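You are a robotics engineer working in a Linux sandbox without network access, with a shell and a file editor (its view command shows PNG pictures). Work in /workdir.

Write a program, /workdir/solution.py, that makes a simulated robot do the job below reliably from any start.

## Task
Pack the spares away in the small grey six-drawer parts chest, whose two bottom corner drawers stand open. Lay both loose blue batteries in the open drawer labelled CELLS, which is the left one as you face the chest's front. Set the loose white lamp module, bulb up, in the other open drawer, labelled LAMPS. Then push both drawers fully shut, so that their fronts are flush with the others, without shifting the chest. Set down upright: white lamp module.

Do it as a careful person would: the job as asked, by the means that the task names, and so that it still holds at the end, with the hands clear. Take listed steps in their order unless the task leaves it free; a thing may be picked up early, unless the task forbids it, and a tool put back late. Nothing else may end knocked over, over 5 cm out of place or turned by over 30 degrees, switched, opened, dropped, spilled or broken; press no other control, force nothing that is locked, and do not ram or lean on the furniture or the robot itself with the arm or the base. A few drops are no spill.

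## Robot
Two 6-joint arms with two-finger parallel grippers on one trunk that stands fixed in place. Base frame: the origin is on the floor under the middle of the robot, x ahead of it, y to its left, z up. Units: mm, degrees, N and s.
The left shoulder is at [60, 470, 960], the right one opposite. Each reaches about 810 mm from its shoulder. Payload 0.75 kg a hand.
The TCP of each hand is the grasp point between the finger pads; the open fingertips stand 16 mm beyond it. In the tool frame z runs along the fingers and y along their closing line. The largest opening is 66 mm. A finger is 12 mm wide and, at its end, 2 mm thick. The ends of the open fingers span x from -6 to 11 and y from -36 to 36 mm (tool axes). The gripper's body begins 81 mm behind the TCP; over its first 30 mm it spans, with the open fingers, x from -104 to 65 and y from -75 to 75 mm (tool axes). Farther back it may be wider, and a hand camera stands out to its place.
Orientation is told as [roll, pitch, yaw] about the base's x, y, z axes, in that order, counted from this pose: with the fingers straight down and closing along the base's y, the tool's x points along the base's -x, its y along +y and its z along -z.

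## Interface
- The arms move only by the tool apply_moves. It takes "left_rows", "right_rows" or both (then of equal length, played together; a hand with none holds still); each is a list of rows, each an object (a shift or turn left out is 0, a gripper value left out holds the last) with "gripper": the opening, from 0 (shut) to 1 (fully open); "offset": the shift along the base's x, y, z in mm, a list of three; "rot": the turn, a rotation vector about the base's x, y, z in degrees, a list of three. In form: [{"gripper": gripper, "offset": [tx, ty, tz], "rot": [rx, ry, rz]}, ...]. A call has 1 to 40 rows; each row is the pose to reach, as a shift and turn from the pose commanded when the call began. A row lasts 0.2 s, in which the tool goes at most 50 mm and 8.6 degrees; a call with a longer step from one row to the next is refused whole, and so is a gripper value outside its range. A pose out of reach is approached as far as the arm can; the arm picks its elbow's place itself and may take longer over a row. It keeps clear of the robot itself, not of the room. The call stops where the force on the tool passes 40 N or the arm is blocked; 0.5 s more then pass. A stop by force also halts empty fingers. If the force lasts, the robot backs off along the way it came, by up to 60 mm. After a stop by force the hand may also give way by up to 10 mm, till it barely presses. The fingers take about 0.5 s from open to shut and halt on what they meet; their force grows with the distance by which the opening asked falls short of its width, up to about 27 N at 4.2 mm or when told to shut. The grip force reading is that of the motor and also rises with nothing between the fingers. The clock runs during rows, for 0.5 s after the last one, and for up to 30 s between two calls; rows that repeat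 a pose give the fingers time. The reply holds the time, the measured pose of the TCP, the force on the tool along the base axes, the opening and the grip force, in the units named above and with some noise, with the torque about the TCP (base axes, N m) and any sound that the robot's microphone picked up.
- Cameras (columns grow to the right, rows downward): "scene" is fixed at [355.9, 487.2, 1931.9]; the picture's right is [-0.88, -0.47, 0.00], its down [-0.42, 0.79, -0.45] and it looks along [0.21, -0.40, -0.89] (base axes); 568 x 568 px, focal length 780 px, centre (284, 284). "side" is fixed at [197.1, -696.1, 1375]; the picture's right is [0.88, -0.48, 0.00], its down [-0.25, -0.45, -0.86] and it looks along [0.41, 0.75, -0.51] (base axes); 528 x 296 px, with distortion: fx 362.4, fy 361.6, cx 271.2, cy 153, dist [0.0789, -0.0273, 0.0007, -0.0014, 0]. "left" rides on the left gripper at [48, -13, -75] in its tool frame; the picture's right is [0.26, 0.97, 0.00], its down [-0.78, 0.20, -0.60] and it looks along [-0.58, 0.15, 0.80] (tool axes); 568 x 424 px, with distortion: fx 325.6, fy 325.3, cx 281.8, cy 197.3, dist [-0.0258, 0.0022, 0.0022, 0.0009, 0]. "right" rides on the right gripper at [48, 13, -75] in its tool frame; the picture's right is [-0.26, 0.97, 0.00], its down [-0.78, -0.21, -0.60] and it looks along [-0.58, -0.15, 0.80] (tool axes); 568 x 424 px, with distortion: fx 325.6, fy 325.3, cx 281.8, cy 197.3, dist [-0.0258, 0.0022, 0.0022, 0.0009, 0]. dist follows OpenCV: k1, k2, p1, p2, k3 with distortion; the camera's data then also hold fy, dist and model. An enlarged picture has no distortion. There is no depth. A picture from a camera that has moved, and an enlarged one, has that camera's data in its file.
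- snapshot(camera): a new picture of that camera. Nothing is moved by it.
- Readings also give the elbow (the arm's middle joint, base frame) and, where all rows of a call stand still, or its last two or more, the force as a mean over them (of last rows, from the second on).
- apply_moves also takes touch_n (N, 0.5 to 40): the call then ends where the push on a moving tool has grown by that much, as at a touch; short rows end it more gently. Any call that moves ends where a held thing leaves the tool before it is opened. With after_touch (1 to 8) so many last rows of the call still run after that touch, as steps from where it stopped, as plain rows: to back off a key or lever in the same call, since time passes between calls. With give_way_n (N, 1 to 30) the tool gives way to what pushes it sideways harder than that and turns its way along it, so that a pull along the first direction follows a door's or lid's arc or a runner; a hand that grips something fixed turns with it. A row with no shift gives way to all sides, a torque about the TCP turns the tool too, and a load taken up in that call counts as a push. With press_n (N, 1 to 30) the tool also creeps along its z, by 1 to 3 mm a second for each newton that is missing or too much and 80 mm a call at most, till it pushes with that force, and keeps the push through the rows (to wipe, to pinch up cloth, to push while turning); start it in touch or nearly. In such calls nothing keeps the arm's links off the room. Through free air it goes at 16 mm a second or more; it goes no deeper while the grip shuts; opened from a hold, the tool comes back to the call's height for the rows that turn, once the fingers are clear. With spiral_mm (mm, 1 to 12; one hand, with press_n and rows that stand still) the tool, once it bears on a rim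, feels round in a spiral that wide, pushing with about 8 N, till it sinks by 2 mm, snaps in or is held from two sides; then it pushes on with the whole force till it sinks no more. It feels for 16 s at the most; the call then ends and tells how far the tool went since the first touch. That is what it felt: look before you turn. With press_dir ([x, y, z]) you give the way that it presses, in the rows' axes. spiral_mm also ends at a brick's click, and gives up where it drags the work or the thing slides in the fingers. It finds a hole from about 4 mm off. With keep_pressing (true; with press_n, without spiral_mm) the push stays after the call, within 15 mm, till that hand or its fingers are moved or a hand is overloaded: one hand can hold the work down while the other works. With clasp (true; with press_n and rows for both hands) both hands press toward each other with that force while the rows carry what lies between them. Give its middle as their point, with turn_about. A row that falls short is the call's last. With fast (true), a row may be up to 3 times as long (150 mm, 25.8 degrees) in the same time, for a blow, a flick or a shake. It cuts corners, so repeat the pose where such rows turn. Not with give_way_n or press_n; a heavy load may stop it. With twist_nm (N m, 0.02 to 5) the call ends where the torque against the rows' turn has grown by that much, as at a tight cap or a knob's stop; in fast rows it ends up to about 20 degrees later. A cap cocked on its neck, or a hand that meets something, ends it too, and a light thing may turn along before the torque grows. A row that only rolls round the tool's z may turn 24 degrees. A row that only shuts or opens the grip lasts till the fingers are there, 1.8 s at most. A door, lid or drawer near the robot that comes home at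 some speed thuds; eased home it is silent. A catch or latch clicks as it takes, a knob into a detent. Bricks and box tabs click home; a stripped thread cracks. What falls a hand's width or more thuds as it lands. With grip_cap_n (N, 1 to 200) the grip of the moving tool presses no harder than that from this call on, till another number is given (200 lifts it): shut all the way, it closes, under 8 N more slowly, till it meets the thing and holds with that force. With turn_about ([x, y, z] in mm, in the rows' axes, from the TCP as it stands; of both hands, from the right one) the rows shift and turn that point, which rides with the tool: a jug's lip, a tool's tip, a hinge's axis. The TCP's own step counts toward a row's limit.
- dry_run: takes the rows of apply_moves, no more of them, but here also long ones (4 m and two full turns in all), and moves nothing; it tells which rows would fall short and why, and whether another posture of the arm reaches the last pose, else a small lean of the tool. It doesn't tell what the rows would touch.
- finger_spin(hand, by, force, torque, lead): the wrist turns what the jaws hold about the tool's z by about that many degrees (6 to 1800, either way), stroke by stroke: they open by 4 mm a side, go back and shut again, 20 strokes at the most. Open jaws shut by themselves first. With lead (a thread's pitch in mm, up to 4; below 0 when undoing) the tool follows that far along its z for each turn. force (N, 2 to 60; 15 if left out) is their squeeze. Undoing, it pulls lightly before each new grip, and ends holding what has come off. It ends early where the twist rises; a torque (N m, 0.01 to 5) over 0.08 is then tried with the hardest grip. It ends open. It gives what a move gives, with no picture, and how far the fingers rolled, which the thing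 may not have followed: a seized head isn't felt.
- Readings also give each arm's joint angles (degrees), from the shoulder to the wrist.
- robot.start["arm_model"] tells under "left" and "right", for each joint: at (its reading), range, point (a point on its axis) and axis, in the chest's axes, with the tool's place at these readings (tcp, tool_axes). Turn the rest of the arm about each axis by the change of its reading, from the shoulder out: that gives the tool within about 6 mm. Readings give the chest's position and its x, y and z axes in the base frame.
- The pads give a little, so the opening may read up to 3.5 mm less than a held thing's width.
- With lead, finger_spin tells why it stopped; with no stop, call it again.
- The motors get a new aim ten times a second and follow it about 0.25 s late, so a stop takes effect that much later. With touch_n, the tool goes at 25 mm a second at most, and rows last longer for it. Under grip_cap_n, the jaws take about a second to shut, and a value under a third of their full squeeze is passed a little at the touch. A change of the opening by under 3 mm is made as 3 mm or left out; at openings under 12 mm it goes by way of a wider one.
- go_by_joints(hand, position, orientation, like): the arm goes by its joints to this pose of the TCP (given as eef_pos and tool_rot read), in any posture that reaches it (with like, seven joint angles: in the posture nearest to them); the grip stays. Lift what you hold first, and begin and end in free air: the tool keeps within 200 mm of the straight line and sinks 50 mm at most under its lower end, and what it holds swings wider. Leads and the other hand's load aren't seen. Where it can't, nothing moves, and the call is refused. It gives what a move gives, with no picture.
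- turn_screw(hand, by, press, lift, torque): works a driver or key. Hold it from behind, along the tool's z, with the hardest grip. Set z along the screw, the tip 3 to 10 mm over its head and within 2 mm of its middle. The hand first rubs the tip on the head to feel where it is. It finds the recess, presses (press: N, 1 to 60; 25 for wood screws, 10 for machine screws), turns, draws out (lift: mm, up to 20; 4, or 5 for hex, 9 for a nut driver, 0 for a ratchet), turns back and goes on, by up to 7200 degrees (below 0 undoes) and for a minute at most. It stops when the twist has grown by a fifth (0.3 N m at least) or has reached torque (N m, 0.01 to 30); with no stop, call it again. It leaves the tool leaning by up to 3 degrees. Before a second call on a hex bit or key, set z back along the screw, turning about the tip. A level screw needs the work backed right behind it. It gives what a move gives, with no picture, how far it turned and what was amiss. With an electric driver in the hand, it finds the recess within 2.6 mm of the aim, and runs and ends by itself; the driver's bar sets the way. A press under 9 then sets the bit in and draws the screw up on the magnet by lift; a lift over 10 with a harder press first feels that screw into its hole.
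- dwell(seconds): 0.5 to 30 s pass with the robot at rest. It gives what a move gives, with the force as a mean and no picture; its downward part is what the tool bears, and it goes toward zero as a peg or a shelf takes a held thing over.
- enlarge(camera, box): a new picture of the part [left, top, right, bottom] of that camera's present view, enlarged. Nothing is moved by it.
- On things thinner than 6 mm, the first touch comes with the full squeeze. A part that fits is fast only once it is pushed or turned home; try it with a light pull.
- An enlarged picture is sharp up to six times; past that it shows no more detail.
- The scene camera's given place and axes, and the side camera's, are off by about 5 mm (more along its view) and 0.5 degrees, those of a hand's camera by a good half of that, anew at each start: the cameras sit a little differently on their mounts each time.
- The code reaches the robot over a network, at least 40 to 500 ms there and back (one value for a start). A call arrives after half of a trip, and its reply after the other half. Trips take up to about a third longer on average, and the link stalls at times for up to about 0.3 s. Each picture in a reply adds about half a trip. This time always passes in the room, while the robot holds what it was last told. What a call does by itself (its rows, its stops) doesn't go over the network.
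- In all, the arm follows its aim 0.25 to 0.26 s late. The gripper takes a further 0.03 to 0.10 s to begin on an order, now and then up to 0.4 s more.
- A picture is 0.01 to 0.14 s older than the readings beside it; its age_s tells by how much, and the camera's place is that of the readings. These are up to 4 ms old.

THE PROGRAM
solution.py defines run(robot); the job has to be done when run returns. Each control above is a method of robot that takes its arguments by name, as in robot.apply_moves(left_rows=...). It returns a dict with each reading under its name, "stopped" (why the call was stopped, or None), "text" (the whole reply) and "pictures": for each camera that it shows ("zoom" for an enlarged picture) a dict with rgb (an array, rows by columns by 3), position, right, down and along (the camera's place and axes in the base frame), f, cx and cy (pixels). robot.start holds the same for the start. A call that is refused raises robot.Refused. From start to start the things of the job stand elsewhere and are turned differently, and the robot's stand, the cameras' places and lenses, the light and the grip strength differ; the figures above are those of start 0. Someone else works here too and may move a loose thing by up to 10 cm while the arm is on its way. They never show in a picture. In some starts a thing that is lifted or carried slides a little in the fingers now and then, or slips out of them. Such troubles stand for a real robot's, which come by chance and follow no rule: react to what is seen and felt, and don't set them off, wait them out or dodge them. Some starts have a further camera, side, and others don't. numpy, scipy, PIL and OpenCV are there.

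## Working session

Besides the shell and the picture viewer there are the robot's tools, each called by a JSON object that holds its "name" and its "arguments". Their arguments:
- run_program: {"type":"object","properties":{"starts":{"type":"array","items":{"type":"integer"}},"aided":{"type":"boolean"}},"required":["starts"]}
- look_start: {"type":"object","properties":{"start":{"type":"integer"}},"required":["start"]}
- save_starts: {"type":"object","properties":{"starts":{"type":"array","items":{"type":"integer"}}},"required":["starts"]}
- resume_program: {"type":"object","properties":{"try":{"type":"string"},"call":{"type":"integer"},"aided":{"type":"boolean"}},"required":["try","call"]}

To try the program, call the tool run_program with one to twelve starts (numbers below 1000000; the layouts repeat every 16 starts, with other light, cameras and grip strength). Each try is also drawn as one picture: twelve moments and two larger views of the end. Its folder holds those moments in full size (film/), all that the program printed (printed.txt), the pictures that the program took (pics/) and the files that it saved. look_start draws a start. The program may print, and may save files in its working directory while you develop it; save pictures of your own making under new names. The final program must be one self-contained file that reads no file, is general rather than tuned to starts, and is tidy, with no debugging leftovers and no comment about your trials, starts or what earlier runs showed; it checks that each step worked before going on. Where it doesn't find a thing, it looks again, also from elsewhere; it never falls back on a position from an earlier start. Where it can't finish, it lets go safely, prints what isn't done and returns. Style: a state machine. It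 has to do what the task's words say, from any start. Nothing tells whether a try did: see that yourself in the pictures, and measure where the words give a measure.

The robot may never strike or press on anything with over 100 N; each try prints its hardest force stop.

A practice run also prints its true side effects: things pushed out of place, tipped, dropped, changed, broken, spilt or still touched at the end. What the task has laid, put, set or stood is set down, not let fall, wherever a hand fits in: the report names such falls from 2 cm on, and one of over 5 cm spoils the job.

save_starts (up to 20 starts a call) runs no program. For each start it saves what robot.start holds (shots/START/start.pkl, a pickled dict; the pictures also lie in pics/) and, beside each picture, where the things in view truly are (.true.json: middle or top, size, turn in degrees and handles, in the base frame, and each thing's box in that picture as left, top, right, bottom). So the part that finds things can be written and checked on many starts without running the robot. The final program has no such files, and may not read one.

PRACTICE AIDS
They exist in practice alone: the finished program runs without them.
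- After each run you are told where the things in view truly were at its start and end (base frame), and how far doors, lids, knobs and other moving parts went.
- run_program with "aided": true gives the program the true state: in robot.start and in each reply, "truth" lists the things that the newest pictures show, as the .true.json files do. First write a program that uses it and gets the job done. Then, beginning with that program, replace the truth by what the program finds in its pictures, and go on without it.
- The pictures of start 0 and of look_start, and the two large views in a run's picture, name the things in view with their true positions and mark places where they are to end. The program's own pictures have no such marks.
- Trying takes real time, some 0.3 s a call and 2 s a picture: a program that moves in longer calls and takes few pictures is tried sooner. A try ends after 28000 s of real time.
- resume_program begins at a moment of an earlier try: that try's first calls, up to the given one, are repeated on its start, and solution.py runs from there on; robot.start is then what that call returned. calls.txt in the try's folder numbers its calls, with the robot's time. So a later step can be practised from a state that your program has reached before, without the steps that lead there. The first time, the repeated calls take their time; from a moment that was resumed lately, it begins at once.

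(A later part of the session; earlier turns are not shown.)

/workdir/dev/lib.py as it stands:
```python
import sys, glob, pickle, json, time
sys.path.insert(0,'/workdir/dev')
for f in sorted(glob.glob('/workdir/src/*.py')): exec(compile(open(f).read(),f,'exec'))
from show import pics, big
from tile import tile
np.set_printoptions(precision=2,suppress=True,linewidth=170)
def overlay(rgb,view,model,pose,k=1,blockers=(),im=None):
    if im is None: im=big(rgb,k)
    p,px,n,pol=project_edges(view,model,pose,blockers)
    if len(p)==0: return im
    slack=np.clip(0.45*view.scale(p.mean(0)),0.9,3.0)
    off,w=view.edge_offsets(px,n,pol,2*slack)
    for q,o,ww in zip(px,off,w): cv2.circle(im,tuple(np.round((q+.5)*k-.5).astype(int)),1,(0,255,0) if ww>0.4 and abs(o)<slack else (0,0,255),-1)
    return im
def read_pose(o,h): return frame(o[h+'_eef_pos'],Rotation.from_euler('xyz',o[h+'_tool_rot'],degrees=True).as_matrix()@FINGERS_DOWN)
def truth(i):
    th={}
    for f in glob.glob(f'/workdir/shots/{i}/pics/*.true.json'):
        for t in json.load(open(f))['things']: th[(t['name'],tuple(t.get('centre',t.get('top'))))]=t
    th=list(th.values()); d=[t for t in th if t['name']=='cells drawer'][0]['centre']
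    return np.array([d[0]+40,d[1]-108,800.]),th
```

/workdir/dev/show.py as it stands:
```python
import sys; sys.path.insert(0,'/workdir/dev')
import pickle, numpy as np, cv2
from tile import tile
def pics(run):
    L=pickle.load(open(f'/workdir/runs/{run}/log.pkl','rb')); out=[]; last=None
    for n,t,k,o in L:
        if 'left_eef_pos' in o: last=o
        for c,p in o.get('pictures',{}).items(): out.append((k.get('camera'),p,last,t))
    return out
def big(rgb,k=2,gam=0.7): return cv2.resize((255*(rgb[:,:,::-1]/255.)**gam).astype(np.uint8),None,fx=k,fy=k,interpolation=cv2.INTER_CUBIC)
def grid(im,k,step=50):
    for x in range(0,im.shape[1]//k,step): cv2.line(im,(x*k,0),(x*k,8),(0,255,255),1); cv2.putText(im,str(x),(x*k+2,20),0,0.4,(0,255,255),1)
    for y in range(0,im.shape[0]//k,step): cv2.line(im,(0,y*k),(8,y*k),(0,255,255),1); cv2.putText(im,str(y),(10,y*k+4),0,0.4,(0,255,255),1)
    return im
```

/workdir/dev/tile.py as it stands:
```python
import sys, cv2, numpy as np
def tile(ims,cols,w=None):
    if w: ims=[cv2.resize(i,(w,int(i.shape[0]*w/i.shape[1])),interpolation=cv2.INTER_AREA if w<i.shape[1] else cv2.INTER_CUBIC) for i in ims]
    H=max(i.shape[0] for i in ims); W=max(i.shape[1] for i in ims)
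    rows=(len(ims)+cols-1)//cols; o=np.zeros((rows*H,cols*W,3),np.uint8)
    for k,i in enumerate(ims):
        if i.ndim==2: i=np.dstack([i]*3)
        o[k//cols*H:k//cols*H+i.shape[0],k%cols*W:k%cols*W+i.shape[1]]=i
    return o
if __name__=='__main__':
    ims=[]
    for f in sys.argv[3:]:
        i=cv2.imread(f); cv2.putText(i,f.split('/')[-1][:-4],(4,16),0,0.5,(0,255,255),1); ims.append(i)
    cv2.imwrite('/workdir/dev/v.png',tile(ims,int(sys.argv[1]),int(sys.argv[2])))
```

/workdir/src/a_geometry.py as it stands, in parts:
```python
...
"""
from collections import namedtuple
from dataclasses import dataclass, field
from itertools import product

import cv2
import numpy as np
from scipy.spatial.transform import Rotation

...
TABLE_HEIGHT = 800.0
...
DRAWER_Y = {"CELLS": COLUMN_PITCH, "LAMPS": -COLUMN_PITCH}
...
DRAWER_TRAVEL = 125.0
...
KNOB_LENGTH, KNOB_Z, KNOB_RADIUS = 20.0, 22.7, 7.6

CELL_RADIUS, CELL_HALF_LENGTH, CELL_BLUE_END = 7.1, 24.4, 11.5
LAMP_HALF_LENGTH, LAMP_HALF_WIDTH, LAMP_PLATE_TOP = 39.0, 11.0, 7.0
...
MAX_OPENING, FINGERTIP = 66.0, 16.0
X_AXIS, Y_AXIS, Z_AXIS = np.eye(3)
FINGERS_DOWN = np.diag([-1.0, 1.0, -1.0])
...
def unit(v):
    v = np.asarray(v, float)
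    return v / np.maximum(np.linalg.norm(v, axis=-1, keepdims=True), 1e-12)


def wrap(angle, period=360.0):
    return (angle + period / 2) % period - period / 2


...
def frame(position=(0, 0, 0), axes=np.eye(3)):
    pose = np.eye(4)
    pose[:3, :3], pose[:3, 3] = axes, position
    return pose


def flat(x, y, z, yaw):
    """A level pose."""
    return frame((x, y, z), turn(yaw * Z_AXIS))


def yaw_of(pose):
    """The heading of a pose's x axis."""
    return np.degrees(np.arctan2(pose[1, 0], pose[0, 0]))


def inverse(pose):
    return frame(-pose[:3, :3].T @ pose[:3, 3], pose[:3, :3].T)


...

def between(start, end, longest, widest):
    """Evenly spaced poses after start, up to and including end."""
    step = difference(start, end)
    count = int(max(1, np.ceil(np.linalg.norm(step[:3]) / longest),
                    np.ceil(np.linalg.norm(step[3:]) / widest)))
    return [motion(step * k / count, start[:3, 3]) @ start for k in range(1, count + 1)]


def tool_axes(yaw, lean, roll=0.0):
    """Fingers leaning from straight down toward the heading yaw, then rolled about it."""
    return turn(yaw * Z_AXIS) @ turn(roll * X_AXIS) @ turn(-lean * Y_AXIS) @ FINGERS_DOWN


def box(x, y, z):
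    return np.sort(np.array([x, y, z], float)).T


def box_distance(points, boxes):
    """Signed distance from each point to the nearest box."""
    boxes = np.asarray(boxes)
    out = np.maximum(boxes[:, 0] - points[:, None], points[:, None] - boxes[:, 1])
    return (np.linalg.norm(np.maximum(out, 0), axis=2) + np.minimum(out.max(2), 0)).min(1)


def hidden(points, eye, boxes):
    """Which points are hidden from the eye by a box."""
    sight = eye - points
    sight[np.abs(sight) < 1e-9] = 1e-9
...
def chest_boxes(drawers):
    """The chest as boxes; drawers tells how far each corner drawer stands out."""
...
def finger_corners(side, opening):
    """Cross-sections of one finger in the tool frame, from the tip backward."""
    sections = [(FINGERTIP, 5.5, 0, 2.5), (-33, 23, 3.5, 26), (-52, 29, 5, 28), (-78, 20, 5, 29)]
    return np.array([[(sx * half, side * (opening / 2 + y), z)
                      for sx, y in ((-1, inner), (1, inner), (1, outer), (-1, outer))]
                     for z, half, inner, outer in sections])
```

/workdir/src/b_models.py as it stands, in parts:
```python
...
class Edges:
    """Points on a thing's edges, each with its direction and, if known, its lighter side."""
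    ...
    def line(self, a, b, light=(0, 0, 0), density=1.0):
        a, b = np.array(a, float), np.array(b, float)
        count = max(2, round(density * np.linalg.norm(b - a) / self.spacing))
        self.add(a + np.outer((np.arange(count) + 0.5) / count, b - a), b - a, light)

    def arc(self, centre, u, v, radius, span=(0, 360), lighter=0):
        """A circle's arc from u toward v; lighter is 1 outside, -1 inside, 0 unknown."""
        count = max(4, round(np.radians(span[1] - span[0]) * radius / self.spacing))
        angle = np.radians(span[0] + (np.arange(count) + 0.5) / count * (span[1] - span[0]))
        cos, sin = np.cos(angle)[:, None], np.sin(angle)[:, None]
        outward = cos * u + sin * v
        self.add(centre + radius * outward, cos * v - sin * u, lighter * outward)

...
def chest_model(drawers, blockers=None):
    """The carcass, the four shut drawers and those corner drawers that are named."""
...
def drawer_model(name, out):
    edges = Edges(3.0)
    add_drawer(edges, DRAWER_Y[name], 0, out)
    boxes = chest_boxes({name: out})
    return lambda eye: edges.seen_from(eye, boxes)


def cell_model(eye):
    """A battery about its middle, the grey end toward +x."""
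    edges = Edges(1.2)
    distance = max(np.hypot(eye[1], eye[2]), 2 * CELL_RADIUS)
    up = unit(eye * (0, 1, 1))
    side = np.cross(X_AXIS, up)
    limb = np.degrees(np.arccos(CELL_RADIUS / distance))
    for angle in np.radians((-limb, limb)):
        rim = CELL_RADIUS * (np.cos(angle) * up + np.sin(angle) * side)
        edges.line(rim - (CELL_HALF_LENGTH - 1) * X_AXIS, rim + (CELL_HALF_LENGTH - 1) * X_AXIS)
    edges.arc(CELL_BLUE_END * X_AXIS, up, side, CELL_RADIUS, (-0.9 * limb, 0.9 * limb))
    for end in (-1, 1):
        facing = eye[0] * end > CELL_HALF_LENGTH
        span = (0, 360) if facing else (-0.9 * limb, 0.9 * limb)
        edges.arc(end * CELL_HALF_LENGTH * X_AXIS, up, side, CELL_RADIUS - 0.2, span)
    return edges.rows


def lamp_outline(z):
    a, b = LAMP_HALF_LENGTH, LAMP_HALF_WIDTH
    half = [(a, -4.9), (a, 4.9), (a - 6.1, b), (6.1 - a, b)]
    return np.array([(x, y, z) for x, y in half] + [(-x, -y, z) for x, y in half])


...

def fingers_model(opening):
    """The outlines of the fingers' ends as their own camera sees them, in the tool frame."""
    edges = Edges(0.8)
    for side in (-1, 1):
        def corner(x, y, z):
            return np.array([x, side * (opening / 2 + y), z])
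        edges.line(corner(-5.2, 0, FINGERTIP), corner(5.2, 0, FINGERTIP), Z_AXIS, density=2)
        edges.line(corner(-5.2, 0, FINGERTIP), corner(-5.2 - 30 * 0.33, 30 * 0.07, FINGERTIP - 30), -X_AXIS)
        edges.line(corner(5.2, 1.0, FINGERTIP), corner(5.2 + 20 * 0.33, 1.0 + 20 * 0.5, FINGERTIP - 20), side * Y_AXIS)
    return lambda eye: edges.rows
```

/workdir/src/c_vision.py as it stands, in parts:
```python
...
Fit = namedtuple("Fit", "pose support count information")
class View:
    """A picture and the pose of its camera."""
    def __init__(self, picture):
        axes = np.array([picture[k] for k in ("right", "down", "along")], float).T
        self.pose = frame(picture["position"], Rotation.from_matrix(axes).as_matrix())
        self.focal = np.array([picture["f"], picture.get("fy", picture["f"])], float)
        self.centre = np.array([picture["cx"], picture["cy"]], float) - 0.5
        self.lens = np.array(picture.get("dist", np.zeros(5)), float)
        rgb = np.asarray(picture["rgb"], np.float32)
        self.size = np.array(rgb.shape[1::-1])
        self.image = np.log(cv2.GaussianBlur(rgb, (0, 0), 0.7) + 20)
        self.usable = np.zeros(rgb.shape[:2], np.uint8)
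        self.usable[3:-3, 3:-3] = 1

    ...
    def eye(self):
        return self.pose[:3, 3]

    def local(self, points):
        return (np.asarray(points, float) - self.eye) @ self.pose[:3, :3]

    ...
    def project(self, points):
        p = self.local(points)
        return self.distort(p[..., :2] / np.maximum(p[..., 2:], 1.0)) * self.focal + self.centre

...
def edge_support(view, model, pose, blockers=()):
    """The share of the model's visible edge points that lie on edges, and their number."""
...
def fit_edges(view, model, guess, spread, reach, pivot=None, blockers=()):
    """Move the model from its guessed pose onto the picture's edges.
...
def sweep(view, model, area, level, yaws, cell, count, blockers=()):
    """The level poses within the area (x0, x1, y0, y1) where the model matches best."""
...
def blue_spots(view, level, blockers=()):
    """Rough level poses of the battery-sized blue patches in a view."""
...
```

View /workdir/dev/v.png

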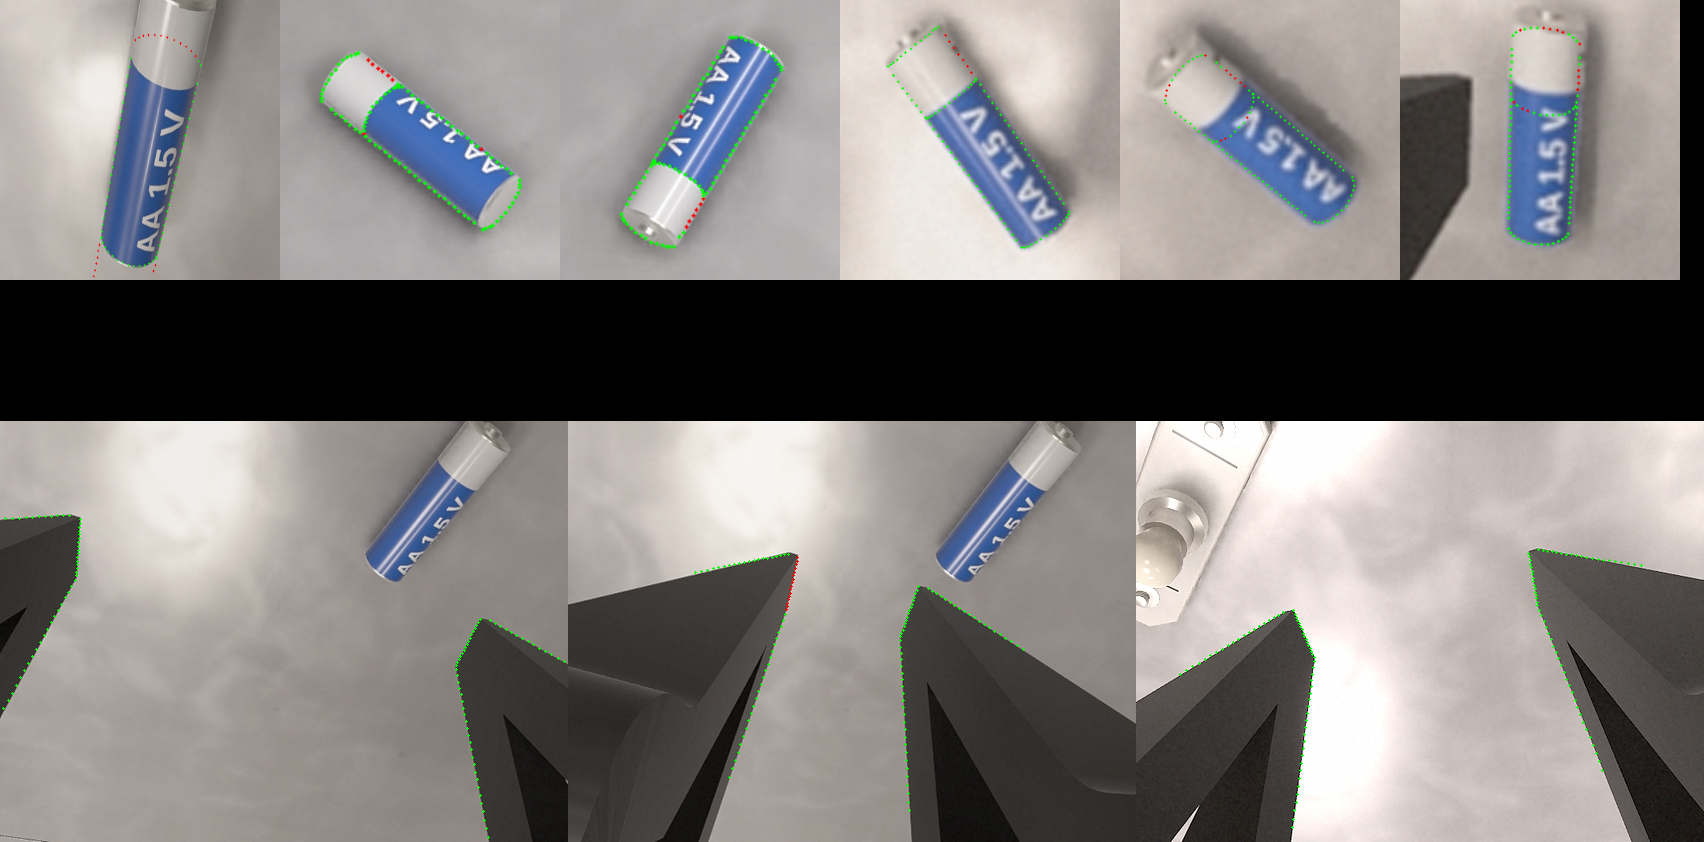

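```bash
cd /workdir; python3 - <<'E'
s=open('src/a_geometry.py').read()
s=s.replace("CELL_BLUE_END = 7.1, 24.4, 11.5","CELL_BLUE_END = 7.05, 24.3, 11.3")
a=s.index("def between("); b=s.index("def box(x")
s=s[:a]+'''def tool_axes(yaw, lean, roll=0.0):
    """Fingers leaning from straight down toward the heading yaw, then rolled about it."""
    return Rotation.from_euler("ZXY", (yaw, roll, -lean), degrees=True).as_matrix() @ FINGERS_DOWN


def tool_angles(pose):
    yaw, roll, pitch = Rotation.from_matrix(pose[:3, :3] @ FINGERS_DOWN).as_euler("ZXY", degrees=True)
    return np.array([yaw, -pitch, roll])


def between(start, end, longest, widest):
    """Evenly spaced tool poses after start, up to and including end."""
    a, b = (np.r_[pose[:3, 3], tool_angles(pose)] for pose in (start, end))
    count = int(max(1, np.ceil(np.linalg.norm((b - a)[:3]) / longest),
                    np.ceil(np.linalg.norm((b - a)[3:]) / widest)))
    return [frame(p[:3], tool_axes(*p[3:])) for p in np.linspace(a, b, count + 1)[1:]]


'''+s[b:]
s=s.replace("from collections import namedtuple\nfrom dataclasses import dataclass, field\nfrom itertools import product\n","import copy\nfrom collections import Counter, namedtuple\nfrom enum import Enum, auto\nfrom itertools import product\n")
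s=s.replace("from scipy.spatial","from scipy.optimize import differential_evolution\nfrom scipy.spatial")
s=s.replace("(FINGERTIP, 5.5, 0, 2.5), (-33, 23, 3.5, 26), (-52, 29, 5, 28), (-78, 20, 5, 29)","(FINGERTIP, 5.3, 0, 2.0), (-33, 23, 4.5, 26), (-52, 29, 6, 28), (-64, 20, 6, 29),\n                (-78, 20, 6, 29)")
open('src/a_geometry.py','w').write(s)

s=open('src/b_models.py').read()
a=s.index("def cell_model("); b=s.index("def lamp_outline(")
s=s[:a]+'''def cylinder_model(start, end, known_light):
    """The outline of a stretch of a battery, which lies along x with its grey end at +x."""
    def model(eye):
        edges = Edges(1.0)
        up = unit(eye * (0, 1, 1))
        side = np.cross(X_AXIS, up)
        limb = np.degrees(np.arccos(min(0.5, CELL_RADIUS / np.hypot(eye[1], eye[2]))))
        for angle in np.radians((-limb, limb)):
            rim = CELL_RADIUS * (np.cos(angle) * up + np.sin(angle) * side)
            edges.line(rim + start * X_AXIS, rim + end * X_AXIS, -rim * known_light, density=0.7)
        for x, inward in ((start, 1), (end, -1)):
            first = len(edges.rows)
            edges.arc(x * X_AXIS, up, side, CELL_RADIUS, (-0.85 * limb, 0.85 * limb))
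            edges.rows[first:, 2] = inward * known_light * X_AXIS
        return edges.rows
    return model


sleeve_model = cylinder_model(-CELL_HALF_LENGTH, CELL_BLUE_END, True)
cap_model = cylinder_model(CELL_BLUE_END, CELL_HALF_LENGTH, False)


'''+s[b:]
a=s.index("def fingers_model(")
s=s[:a]+'''def fingers_model(opening):
    """The outlines of the fingers' ends as their own camera sees them, in the tool frame."""
    edges = Edges(0.8)
    for side in (-1, 1):
        tip, mirror = np.array([0, side * opening / 2, FINGERTIP]), np.array([1, side, 1])
        for a, b, light, density in (((-5.1, 0, 0), (5.1, 0, 0), Z_AXIS, 2),
                                     ((-5.1, 0, 0), (-16, 3, -30), -X_AXIS, 1),
                                     ((5.1, 1.25, 0), (6.4, 5.7, -8), Y_AXIS, 1)):
            edges.line(tip + mirror * a, tip + mirror * b, mirror * light, density)
    return lambda eye: edges.rows


'''
open('src/b_models.py','w').write(s)

s=open('src/c_vision.py').read()
s=s.replace('''        self.usable = np.zeros''','''        self.blueness = cv2.GaussianBlur(rgb[..., 2] - rgb[..., 0], (0, 0), 0.7) / 200
        self.usable = np.zeros''')
s=s.replace('''    def local(self, points):''','''    def in_blue(self):
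        """The same view, in which only blue is light."""
        other = copy.copy(self)
        other.image = np.dstack([self.blueness] * 3)
        return other

    def box_round(self, point, radius):
        """The part of the picture, in the picture's own shape, that shows a ball."""
        half = np.clip(radius * self.scale(point) / self.size[1], 1 / 12, 1 / 2) * self.size
        middle = np.clip(self.project(point), half, self.size - half)
        return [int(v) for v in np.r_[middle - half, middle + half]]

    def local(self, points):''')
s+='''def best(fits):
    return max(fits, key=lambda fit: fit.support, default=Fit(np.eye(4), 0.0, 0, np.zeros((6, 6))))


def find_chest(view):
    """The chest's pose in a view from a fixed camera, in that view's frame."""
    model = chest_model({name: DRAWER_TRAVEL - 5 for name in DRAWER_Y})
    guesses = sweep(view, model, (450, 850, -300, 300), TABLE_HEIGHT, np.arange(-30, 31, 2.0), 2.5, 4)
    spread = (20, 20, 20, 0.5, 0.5, 3)
    rough = best(fit_edges(view, model, guess, spread, reach) for guess in guesses for reach in (3, 7))
    return fit_edges(view, model, rough.pose, spread, 2.5)


def find_drawer(view, name, outs):
    """How far a corner drawer stands out, from among about these amounts, and the support."""
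    def merit(out):
        support, count = edge_support(view, drawer_model(name, out), np.eye(4))
        return support * min(1, count / 40)
    out = max(outs, key=merit)
    fit = fit_edges(view, drawer_model(name, out), np.eye(4), (3, 0.2, 0.2, 0.02, 0.02, 0.02), 3,
                    pivot=np.array([-out, DRAWER_Y[name], KNOB_Z]))
    return out - fit.pose[0, 3], fit.support * min(1, fit.count / 40)


def find_cells(view, area, level, blockers):
    """Fits of the batteries that lie on this level within the area."""
    fits, blue = [], view.in_blue()
    middle = (CELL_BLUE_END - CELL_HALF_LENGTH) / 2
    for spot in blue_spots(view, level + CELL_RADIUS, blockers):
        if not within(spot, area, 15):
            continue
        scale = view.scale(spot[:3, 3])
        fit = best(fit_edges(blue, sleeve_model, spot @ flat(0, 0, 0, yaw) @ frame(-middle * X_AXIS),
                             (8, 8, 3, 1.5, 1.5, 15), 5 * scale, spot[:3, 3], blockers)
                   for yaw in (0, -20, 20))
        fit = fit_edges(blue, sleeve_model, fit.pose, (3, 3, 2, 1, 1, 5), scale, blockers=blockers)
        pose = max((fit.pose, fit.pose @ flat(2 * middle, 0, 0, 180)),
                   key=lambda end: edge_support(view, cap_model, end, blockers)[0])
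        fits.append(fit._replace(pose=pose, support=fit.support * min(1, fit.count / 55)))
    return distinct(fits, 9)


def find_lamps(view, area, level, blockers, count=4):
    """Fits of what looks most like the lamp module, upright on this level within the area."""
    fits = []
    for guess in sweep(view, lamp_model, area, level, np.arange(0, 180, 6.0), 1.5, count, blockers):
        scale = view.scale(guess[:3, 3])
        fit = best(fit_edges(view, lamp_model, guess, (4, 4, 3, 1.5, 1.5, 5), reach * scale,
                             blockers=blockers) for reach in (1.5, 4))
        fit = fit_edges(view, lamp_model, fit.pose, (3, 3, 2, 1, 1, 3), scale, blockers=blockers)
        fits.append(fit._replace(support=fit.support * min(1, fit.count / 110)))
    return distinct(fits, 15)


def within(pose, area, margin=0.0):
    x, y = pose[:2, 3]
    return area[0] - margin <= x <= area[1] + margin and area[2] - margin <= y <= area[3] + margin


def area_round(pose, radius):
    x, y = pose[:2, 3]
    return x - radius, x + radius, y - radius, y + radius


def apart(a, b):
    return np.linalg.norm(a[:2, 3] - b[:2, 3])


def distinct(fits, distance):
    """The fits by falling support, without those that repeat a better one."""
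    kept = []
    for fit in sorted(fits, key=lambda fit: -fit.support):
        if all(apart(fit.pose, other.pose) > distance for other in kept):
            kept.append(fit)
    return kept


'''
open('src/c_vision.py','w').write(s)
E
cat > dev/t_scene.py <<'E'
exec(open('/workdir/dev/lib.py').read())
for i in map(int,sys.argv[1:]):
    st=pickle.load(open(f'/workdir/shots/{i}/start.pkl','rb')); O,th=truth(i); v=View(st['pictures']['scene']); t0=time.time()
    F=find_chest(v); v.pose=inverse(F.pose)@v.pose; t1=time.time()
    dr={n:find_drawer(v,n,np.arange(0,126,1.5)) for n in DRAWER_Y}; bl=chest_boxes({n:120 for n in DRAWER_Y}); t2=time.time()
    def err(f,n):
        e=min([(np.linalg.norm(np.array(t['centre'][:2])-O[:2]-f.pose[:2,3]),wrap(t['yaw']-yaw_of(f.pose),180)) for t in th if t['name']==n]); return '%.2f:%.0f/%.0f'%(f.support,*e)
    C=find_cells(v,(-170,260,-520,520),0,bl); L=find_lamps(v,(-170,220,-520,-150),0,bl,8)
    print(i,(F.pose[:3,3]-O).round(0),'%.1f s%.2f'%(yaw_of(F.pose),F.support),'dr',np.array(list(dr.values())).ravel().round(1),'C',*[err(f,'battery') for f in C],'L',*[err(f,'lamp module') for f in L[:3]],'t %.1f %.1f %.1f'%(t1-t0,t2-t1,time.time()-t2))
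E
python3 dev/t_scene.py $(seq 0 15)
```

```text
0 [10.  1. -8.] 0.2 s0.78 dr [120.2   0.8 119.9   0.7] C 0.73:1/2 0.71:2/1 L 0.73:1/-1 0.59:271/-78 0.46:195/-66 t 3.5 0.3 1.3
1 [-3. -4. -9.] -0.6 s0.77 dr [120.    0.8 120.1   0.7] C 0.78:2/-1 0.69:1/-2 L 0.59:2/-1 0.49:140/-88 0.41:71/-87 t 3.5 0.3 1.3
2 [-2. -3.  3.] 0.5 s0.64 dr [119.8   0.7 119.8   0.7] C 0.88:1/0 0.74:0/-1 L 0.75:2/1 0.44:170/44 0.38:176/44 t 3.6 0.3 1.3
3 [  2. -13.   2.] -0.5 s0.84 dr [119.9   0.9 119.8   0.9] C 0.90:1/0 0.87:2/0 L 0.72:1/-0 0.44:106/-33 0.38:126/-33 t 3.7 0.3 1.3
4 [ 3. -3.  7.] 0.0 s0.81 dr [119.7   0.9 119.7   0.7] C 0.93:1/-0 0.93:1/0 L 0.69:0/-3 0.47:286/87 0.38:176/87 t 3.7 0.3 1.3
5 [ -6. -17.   2.] -0.0 s0.79 dr [120.    0.8 120.    0.7] C 0.92:1/-1 0.79:1/-1 L 0.70:2/2 0.43:143/7 0.42:222/6 t 3.7 0.3 1.3
6 [-4. -2.  2.] -0.3 s0.83 dr [120.1   0.8 120.1   0.8] C 0.93:2/-0 0.86:1/-1 L 0.52:1/-1 0.42:129/18 0.40:116/19 t 3.7 0.3 1.3
7 [ 3. -8.  3.] 0.2 s0.81 dr [119.7   0.9 120.    0.9] C 0.95:1/1 0.93:1/-0 L 0.73:1/-1 0.50:58/40 0.50:74/40 t 3.7 0.3 1.3
8 [-2. 11. -3.] -0.2 s0.81 dr [119.7   0.9 120.2   0.9] C 0.92:1/-0 0.91:1/0 L 0.71:2/0 0.48:197/20 0.39:179/20 t 3.5 0.3 1.3
9 [13.  5.  1.] -0.3 s0.80 dr [120.1   0.8 120.    0.8] C 0.92:1/-0 0.89:0/1 L 0.71:1/-0 0.42:67/-79 0.41:58/-83 t 3.5 0.3 1.3
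10 [  0. -17.  -0.] -0.5 s0.79 dr [119.8   0.8 120.1   0.8] C 0.86:0/0 0.73:1/2 L 0.41:96/23 0.39:106/23 0.39:111/23 t 3.6 0.3 1.3
11 [-3.  2.  4.] -0.1 s0.78 dr [119.7   0.9 120.1   0.9] C 0.88:0/-1 0.71:0/-3 L 0.68:2/1 0.42:200/22 0.35:120/22 t 3.7 0.2 1.3
12 [-4.  8.  9.] -0.3 s0.83 dr [120.2   0.7 120.1   0.8] C 0.93:1/-1 0.61:13/-2 L 0.57:1/0 0.55:248/-71 0.51:144/-73 t 3.8 0.3 1.3
13 [-1. -6. -1.] 0.5 s0.82 dr [120.    0.8 120.1   0.8] C 0.93:1/-1 0.71:0/1 L 0.45:94/36 0.44:33/-38 0.43:84/37 t 3.5 0.3 1.3
14 [-3. -2.  4.] 0.5 s0.81 dr [120.3   0.8 119.9   0.6] C 0.89:1/-1 0.89:0/0 L 0.65:0/-1 0.45:24/49 0.41:79/-38 t 3.6 0.3 1.3
15 [ 1. -7. -2.] 0.2 s0.82 dr [120.1   0.8 120.    0.8] C 0.93:1/-0 0.89:13/-1 L 0.71:1/1 0.55:181/32 0.53:164/31 t 3.6 0.3 1.3
```

```bash
cd /workdir; ls -la . src dev runs; cat src/a_geometry.py
```

```text
.:
total 36
drwxr-xr-x  8 agent agent 4096 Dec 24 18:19 .
drwxr-xr-x 22 root  root  4096 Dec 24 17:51 ..
drwxr-xr-x  2 agent agent 4096 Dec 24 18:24 dev
drwxr-xr-x  2 agent agent 4096 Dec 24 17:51 pics
drwxr-xr-x  6 agent agent 4096 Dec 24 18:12 runs
drwxr-xr-x 18 agent agent 4096 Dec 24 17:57 shots
-rw-r--r--  1 agent agent 3194 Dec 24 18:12 solution.py
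drwxr-xr-x  2 agent agent 4096 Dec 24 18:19 src
drwxr-xr-x  3 agent agent 4096 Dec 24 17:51 start0

dev:
total 20360
drwxr-xr-x 2 agent agent    4096 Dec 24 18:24 .
drwxr-xr-x 8 agent agent    4096 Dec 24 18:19 ..
-rw-r--r-- 1 agent agent     958 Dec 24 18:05 an1.py
-rw-r--r-- 1 agent agent    1240 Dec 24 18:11 an2.py
-rw-r--r-- 1 agent agent    1697 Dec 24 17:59 base.py
-rw-r--r-- 1 agent agent    2100 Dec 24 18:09 dim1.py
-rw-r--r-- 1 agent agent    4604 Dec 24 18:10 dim2.py
-rw-r--r-- 1 agent agent    3423 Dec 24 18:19 dim3.py
-rw-r--r-- 1 agent agent    2816 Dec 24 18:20 dim4.py
-rw-r--r-- 1 agent agent    1015 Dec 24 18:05 kin.py
-rw-r--r-- 1 agent agent    1158 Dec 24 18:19 lib.py
-rw-r--r-- 1 agent agent 2785645 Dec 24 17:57 m_left.png
-rw-r--r-- 1 agent agent 2913841 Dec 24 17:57 m_right.png
-rw-r--r-- 1 agent agent 3731002 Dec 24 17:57 m_scene0.png
-rw-r--r-- 1 agent agent 3650207 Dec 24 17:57 m_scene1.png
-rw-r--r-- 1 agent agent 3772881 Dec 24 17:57 m_side.png
-rw-r--r-- 1 agent agent     819 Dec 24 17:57 mont.py
-rw-r--r-- 1 agent agent     818 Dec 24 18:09 show.py
-rw-r--r-- 1 agent agent     938 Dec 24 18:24 t_scene.py
-rw-r--r-- 1 agent agent     745 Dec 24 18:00 tile.py
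-rw-r--r-- 1 agent agent     690 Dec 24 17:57 tr.py
-rw-r--r-- 1 agent agent 1359469 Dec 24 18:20 v.png
-rw-r--r-- 1 agent agent 2546965 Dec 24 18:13 v2.png
-rw-r--r-- 1 agent agent    2313 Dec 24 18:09 vis0.py

runs:
total 24
drwxr-xr-x 6 agent agent 4096 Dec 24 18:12 .
drwxr-xr-x 8 agent agent 4096 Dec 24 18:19 ..
drwxr-xr-x 4 agent agent 4096 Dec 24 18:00 002_start10
drwxr-xr-x 4 agent agent 4096 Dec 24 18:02 003_start11
drwxr-xr-x 4 agent agent 4096 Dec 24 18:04 004_start11
drwxr-xr-x 4 agent agent 4096 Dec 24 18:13 005_start2

src:
total 40
drwxr-xr-x 2 agent agent  4096 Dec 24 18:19 .
drwxr-xr-x 8 agent agent  4096 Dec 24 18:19 ..
-rw-r--r-- 1 agent agent  6445 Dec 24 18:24 a_geometry.py
-rw-r--r-- 1 agent agent  6254 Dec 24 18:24 b_models.py
-rw-r--r-- 1 agent agent 16102 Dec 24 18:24 c_vision.py
"""Pack two batteries and a lamp module into the parts chest and shut its drawers.

All planning is done in the chest's frame: the origin lies on the table under the
middle of the chest's front, x points into the chest, y to the left, z up (mm, degrees).
The cameras find things by fitting edge models of them; the same fits calibrate each
hand's camera against its fingers and each arm against the chest.
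"""
import copy
from collections import Counter, namedtuple
from enum import Enum, auto
from itertools import product

import cv2
import numpy as np
from scipy.optimize import differential_evolution
from scipy.spatial.transform import Rotation

# ------------------------------------------------------------------ the things

TABLE_HEIGHT = 800.0
CHEST_DEPTH, CHEST_HALF_WIDTH, CHEST_HEIGHT = 170.0, 164.0, 128.0
COLUMN_PITCH, ROW_PITCH = 108.0, 62.0
DRAWER_Y = {"CELLS": COLUMN_PITCH, "LAMPS": -COLUMN_PITCH}
DRAWER_HALF_WIDTH, DRAWER_WALL, DRAWER_LENGTH = 50.7, 2.2, 160.0
DRAWER_BOTTOM, DRAWER_FLOOR, DRAWER_RIM = 5.5, 8.0, 55.4
FRONT_TOP, FRONT_THICKNESS, FRONT_PROUD = 61.5, 3.0, 1.5
DRAWER_TRAVEL = 125.0
LABEL_HALF_WIDTH, LABEL_BOTTOM, LABEL_TOP = 35.1, 38.4, 54.5
KNOB_LENGTH, KNOB_Z, KNOB_RADIUS = 20.0, 22.7, 7.6

CELL_RADIUS, CELL_HALF_LENGTH, CELL_BLUE_END = 7.05, 24.3, 11.3
LAMP_HALF_LENGTH, LAMP_HALF_WIDTH, LAMP_PLATE_TOP = 39.0, 11.0, 7.0
SOCKET_RADIUS, SOCKET_BOTTOM, SOCKET_TOP = 5.9, 13.0, 19.0
BULB_RADIUS, BULB_Z = 6.3, 26.8

MAX_OPENING, FINGERTIP = 66.0, 16.0

X_AXIS, Y_AXIS, Z_AXIS = np.eye(3)
FINGERS_DOWN = np.diag([-1.0, 1.0, -1.0])


# ------------------------------------------------------------------ geometry

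def unit(v):
    v = np.asarray(v, float)
    return v / np.maximum(np.linalg.norm(v, axis=-1, keepdims=True), 1e-12)


def wrap(angle, period=360.0):
    return (angle + period / 2) % period - period / 2


def turn(rotvec):
    return Rotation.from_rotvec(np.asarray(rotvec, float), degrees=True).as_matrix()


def turn_of(matrix):
    return Rotation.from_matrix(matrix).as_rotvec(degrees=True)


def frame(position=(0, 0, 0), axes=np.eye(3)):
    pose = np.eye(4)
    pose[:3, :3], pose[:3, 3] = axes, position
    return pose


def flat(x, y, z, yaw):
    """A level pose."""
    return frame((x, y, z), turn(yaw * Z_AXIS))


def yaw_of(pose):
    """The heading of a pose's x axis."""
    return np.degrees(np.arctan2(pose[1, 0], pose[0, 0]))


def inverse(pose):
    return frame(-pose[:3, :3].T @ pose[:3, 3], pose[:3, :3].T)


def carry(pose, points):
    return np.asarray(points, float) @ pose[:3, :3].T + pose[:3, 3]


def shifted(pose, shift):
    return frame(pose[:3, 3] + shift, pose[:3, :3])


def motion(step, pivot):
    """The rigid motion that turns by step[3:] about the pivot and shifts by step[:3]."""
    axes = turn(step[3:])
    return frame(pivot - axes @ pivot + step[:3], axes)


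def difference(start, end):
    """Shift and rotation vector from one pose to another."""
    return np.r_[end[:3, 3] - start[:3, 3], turn_of(end[:3, :3] @ start[:3, :3].T)]


def tool_axes(yaw, lean, roll=0.0):
    """Fingers leaning from straight down toward the heading yaw, then rolled about it."""
    return Rotation.from_euler("ZXY", (yaw, roll, -lean), degrees=True).as_matrix() @ FINGERS_DOWN


def tool_angles(pose):
    yaw, roll, pitch = Rotation.from_matrix(pose[:3, :3] @ FINGERS_DOWN).as_euler("ZXY", degrees=True)
    return np.array([yaw, -pitch, roll])


def between(start, end, longest, widest):
    """Evenly spaced tool poses after start, up to and including end."""
    a, b = (np.r_[pose[:3, 3], tool_angles(pose)] for pose in (start, end))
    count = int(max(1, np.ceil(np.linalg.norm((b - a)[:3]) / longest),
                    np.ceil(np.linalg.norm((b - a)[3:]) / widest)))
    return [frame(p[:3], tool_axes(*p[3:])) for p in np.linspace(a, b, count + 1)[1:]]


def box(x, y, z):
    return np.sort(np.array([x, y, z], float)).T


def box_distance(points, boxes):
    """Signed distance from each point to the nearest box."""
    boxes = np.asarray(boxes)
    out = np.maximum(boxes[:, 0] - points[:, None], points[:, None] - boxes[:, 1])
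    return (np.linalg.norm(np.maximum(out, 0), axis=2) + np.minimum(out.max(2), 0)).min(1)


def hidden(points, eye, boxes):
    """Which points are hidden from the eye by a box."""
    sight = eye - points
    sight[np.abs(sight) < 1e-9] = 1e-9
    result = np.zeros(len(points), bool)
    for low, high in boxes:
        a, b = (low + 0.15 - points) / sight, (high - 0.15 - points) / sight
        enter, leave = np.minimum(a, b).max(1), np.maximum(a, b).min(1)
        result |= (leave > np.maximum(enter, 0)) & (enter < 1)
    return result


def knob_box(face, y, z):
    return box((face - KNOB_LENGTH, face), (y - KNOB_RADIUS, y + KNOB_RADIUS),
               (z + KNOB_Z - KNOB_RADIUS, z + KNOB_Z + KNOB_RADIUS))


def drawer_boxes(name, out):
    y, face = DRAWER_Y[name], -out - FRONT_PROUD
    across = (y - DRAWER_HALF_WIDTH, y + DRAWER_HALF_WIDTH)
    along = (face, face + DRAWER_LENGTH)
    walls = [box(along, (edge, edge + side * DRAWER_WALL), (DRAWER_BOTTOM, DRAWER_RIM))
             for edge, side in zip(across, (1, -1))]
    return walls + [box((face, face + FRONT_THICKNESS), across, (DRAWER_BOTTOM, FRONT_TOP)),
                    knob_box(face, y, 0)]


def chest_boxes(drawers):
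    """The chest as boxes; drawers tells how far each corner drawer stands out."""
    depth, half = (0, CHEST_DEPTH), CHEST_HALF_WIDTH
    boxes = [box(depth, (-half, half), (ROW_PITCH, CHEST_HEIGHT)),
             box(depth, (-56, 56), (0, ROW_PITCH)),
             box((CHEST_DEPTH - 4, CHEST_DEPTH), (-half, half), (0, ROW_PITCH)),
             knob_box(-FRONT_PROUD, 0, 0)]
    boxes += [box(depth, (s * half, s * (half - 4)), (0, ROW_PITCH)) for s in (-1, 1)]
    boxes += [knob_box(-FRONT_PROUD, k * COLUMN_PITCH, ROW_PITCH) for k in (-1, 0, 1)]
    for name, out in drawers.items():
        boxes += drawer_boxes(name, out)
    return boxes


def finger_corners(side, opening):
    """Cross-sections of one finger in the tool frame, from the tip backward."""
    sections = [(FINGERTIP, 5.3, 0, 2.0), (-33, 23, 4.5, 26), (-52, 29, 6, 28), (-64, 20, 6, 29),
                (-78, 20, 6, 29)]
    return np.array([[(sx * half, side * (opening / 2 + y), z)
                      for sx, y in ((-1, inner), (1, inner), (1, outer), (-1, outer))]
                     for z, half, inner, outer in sections])
```

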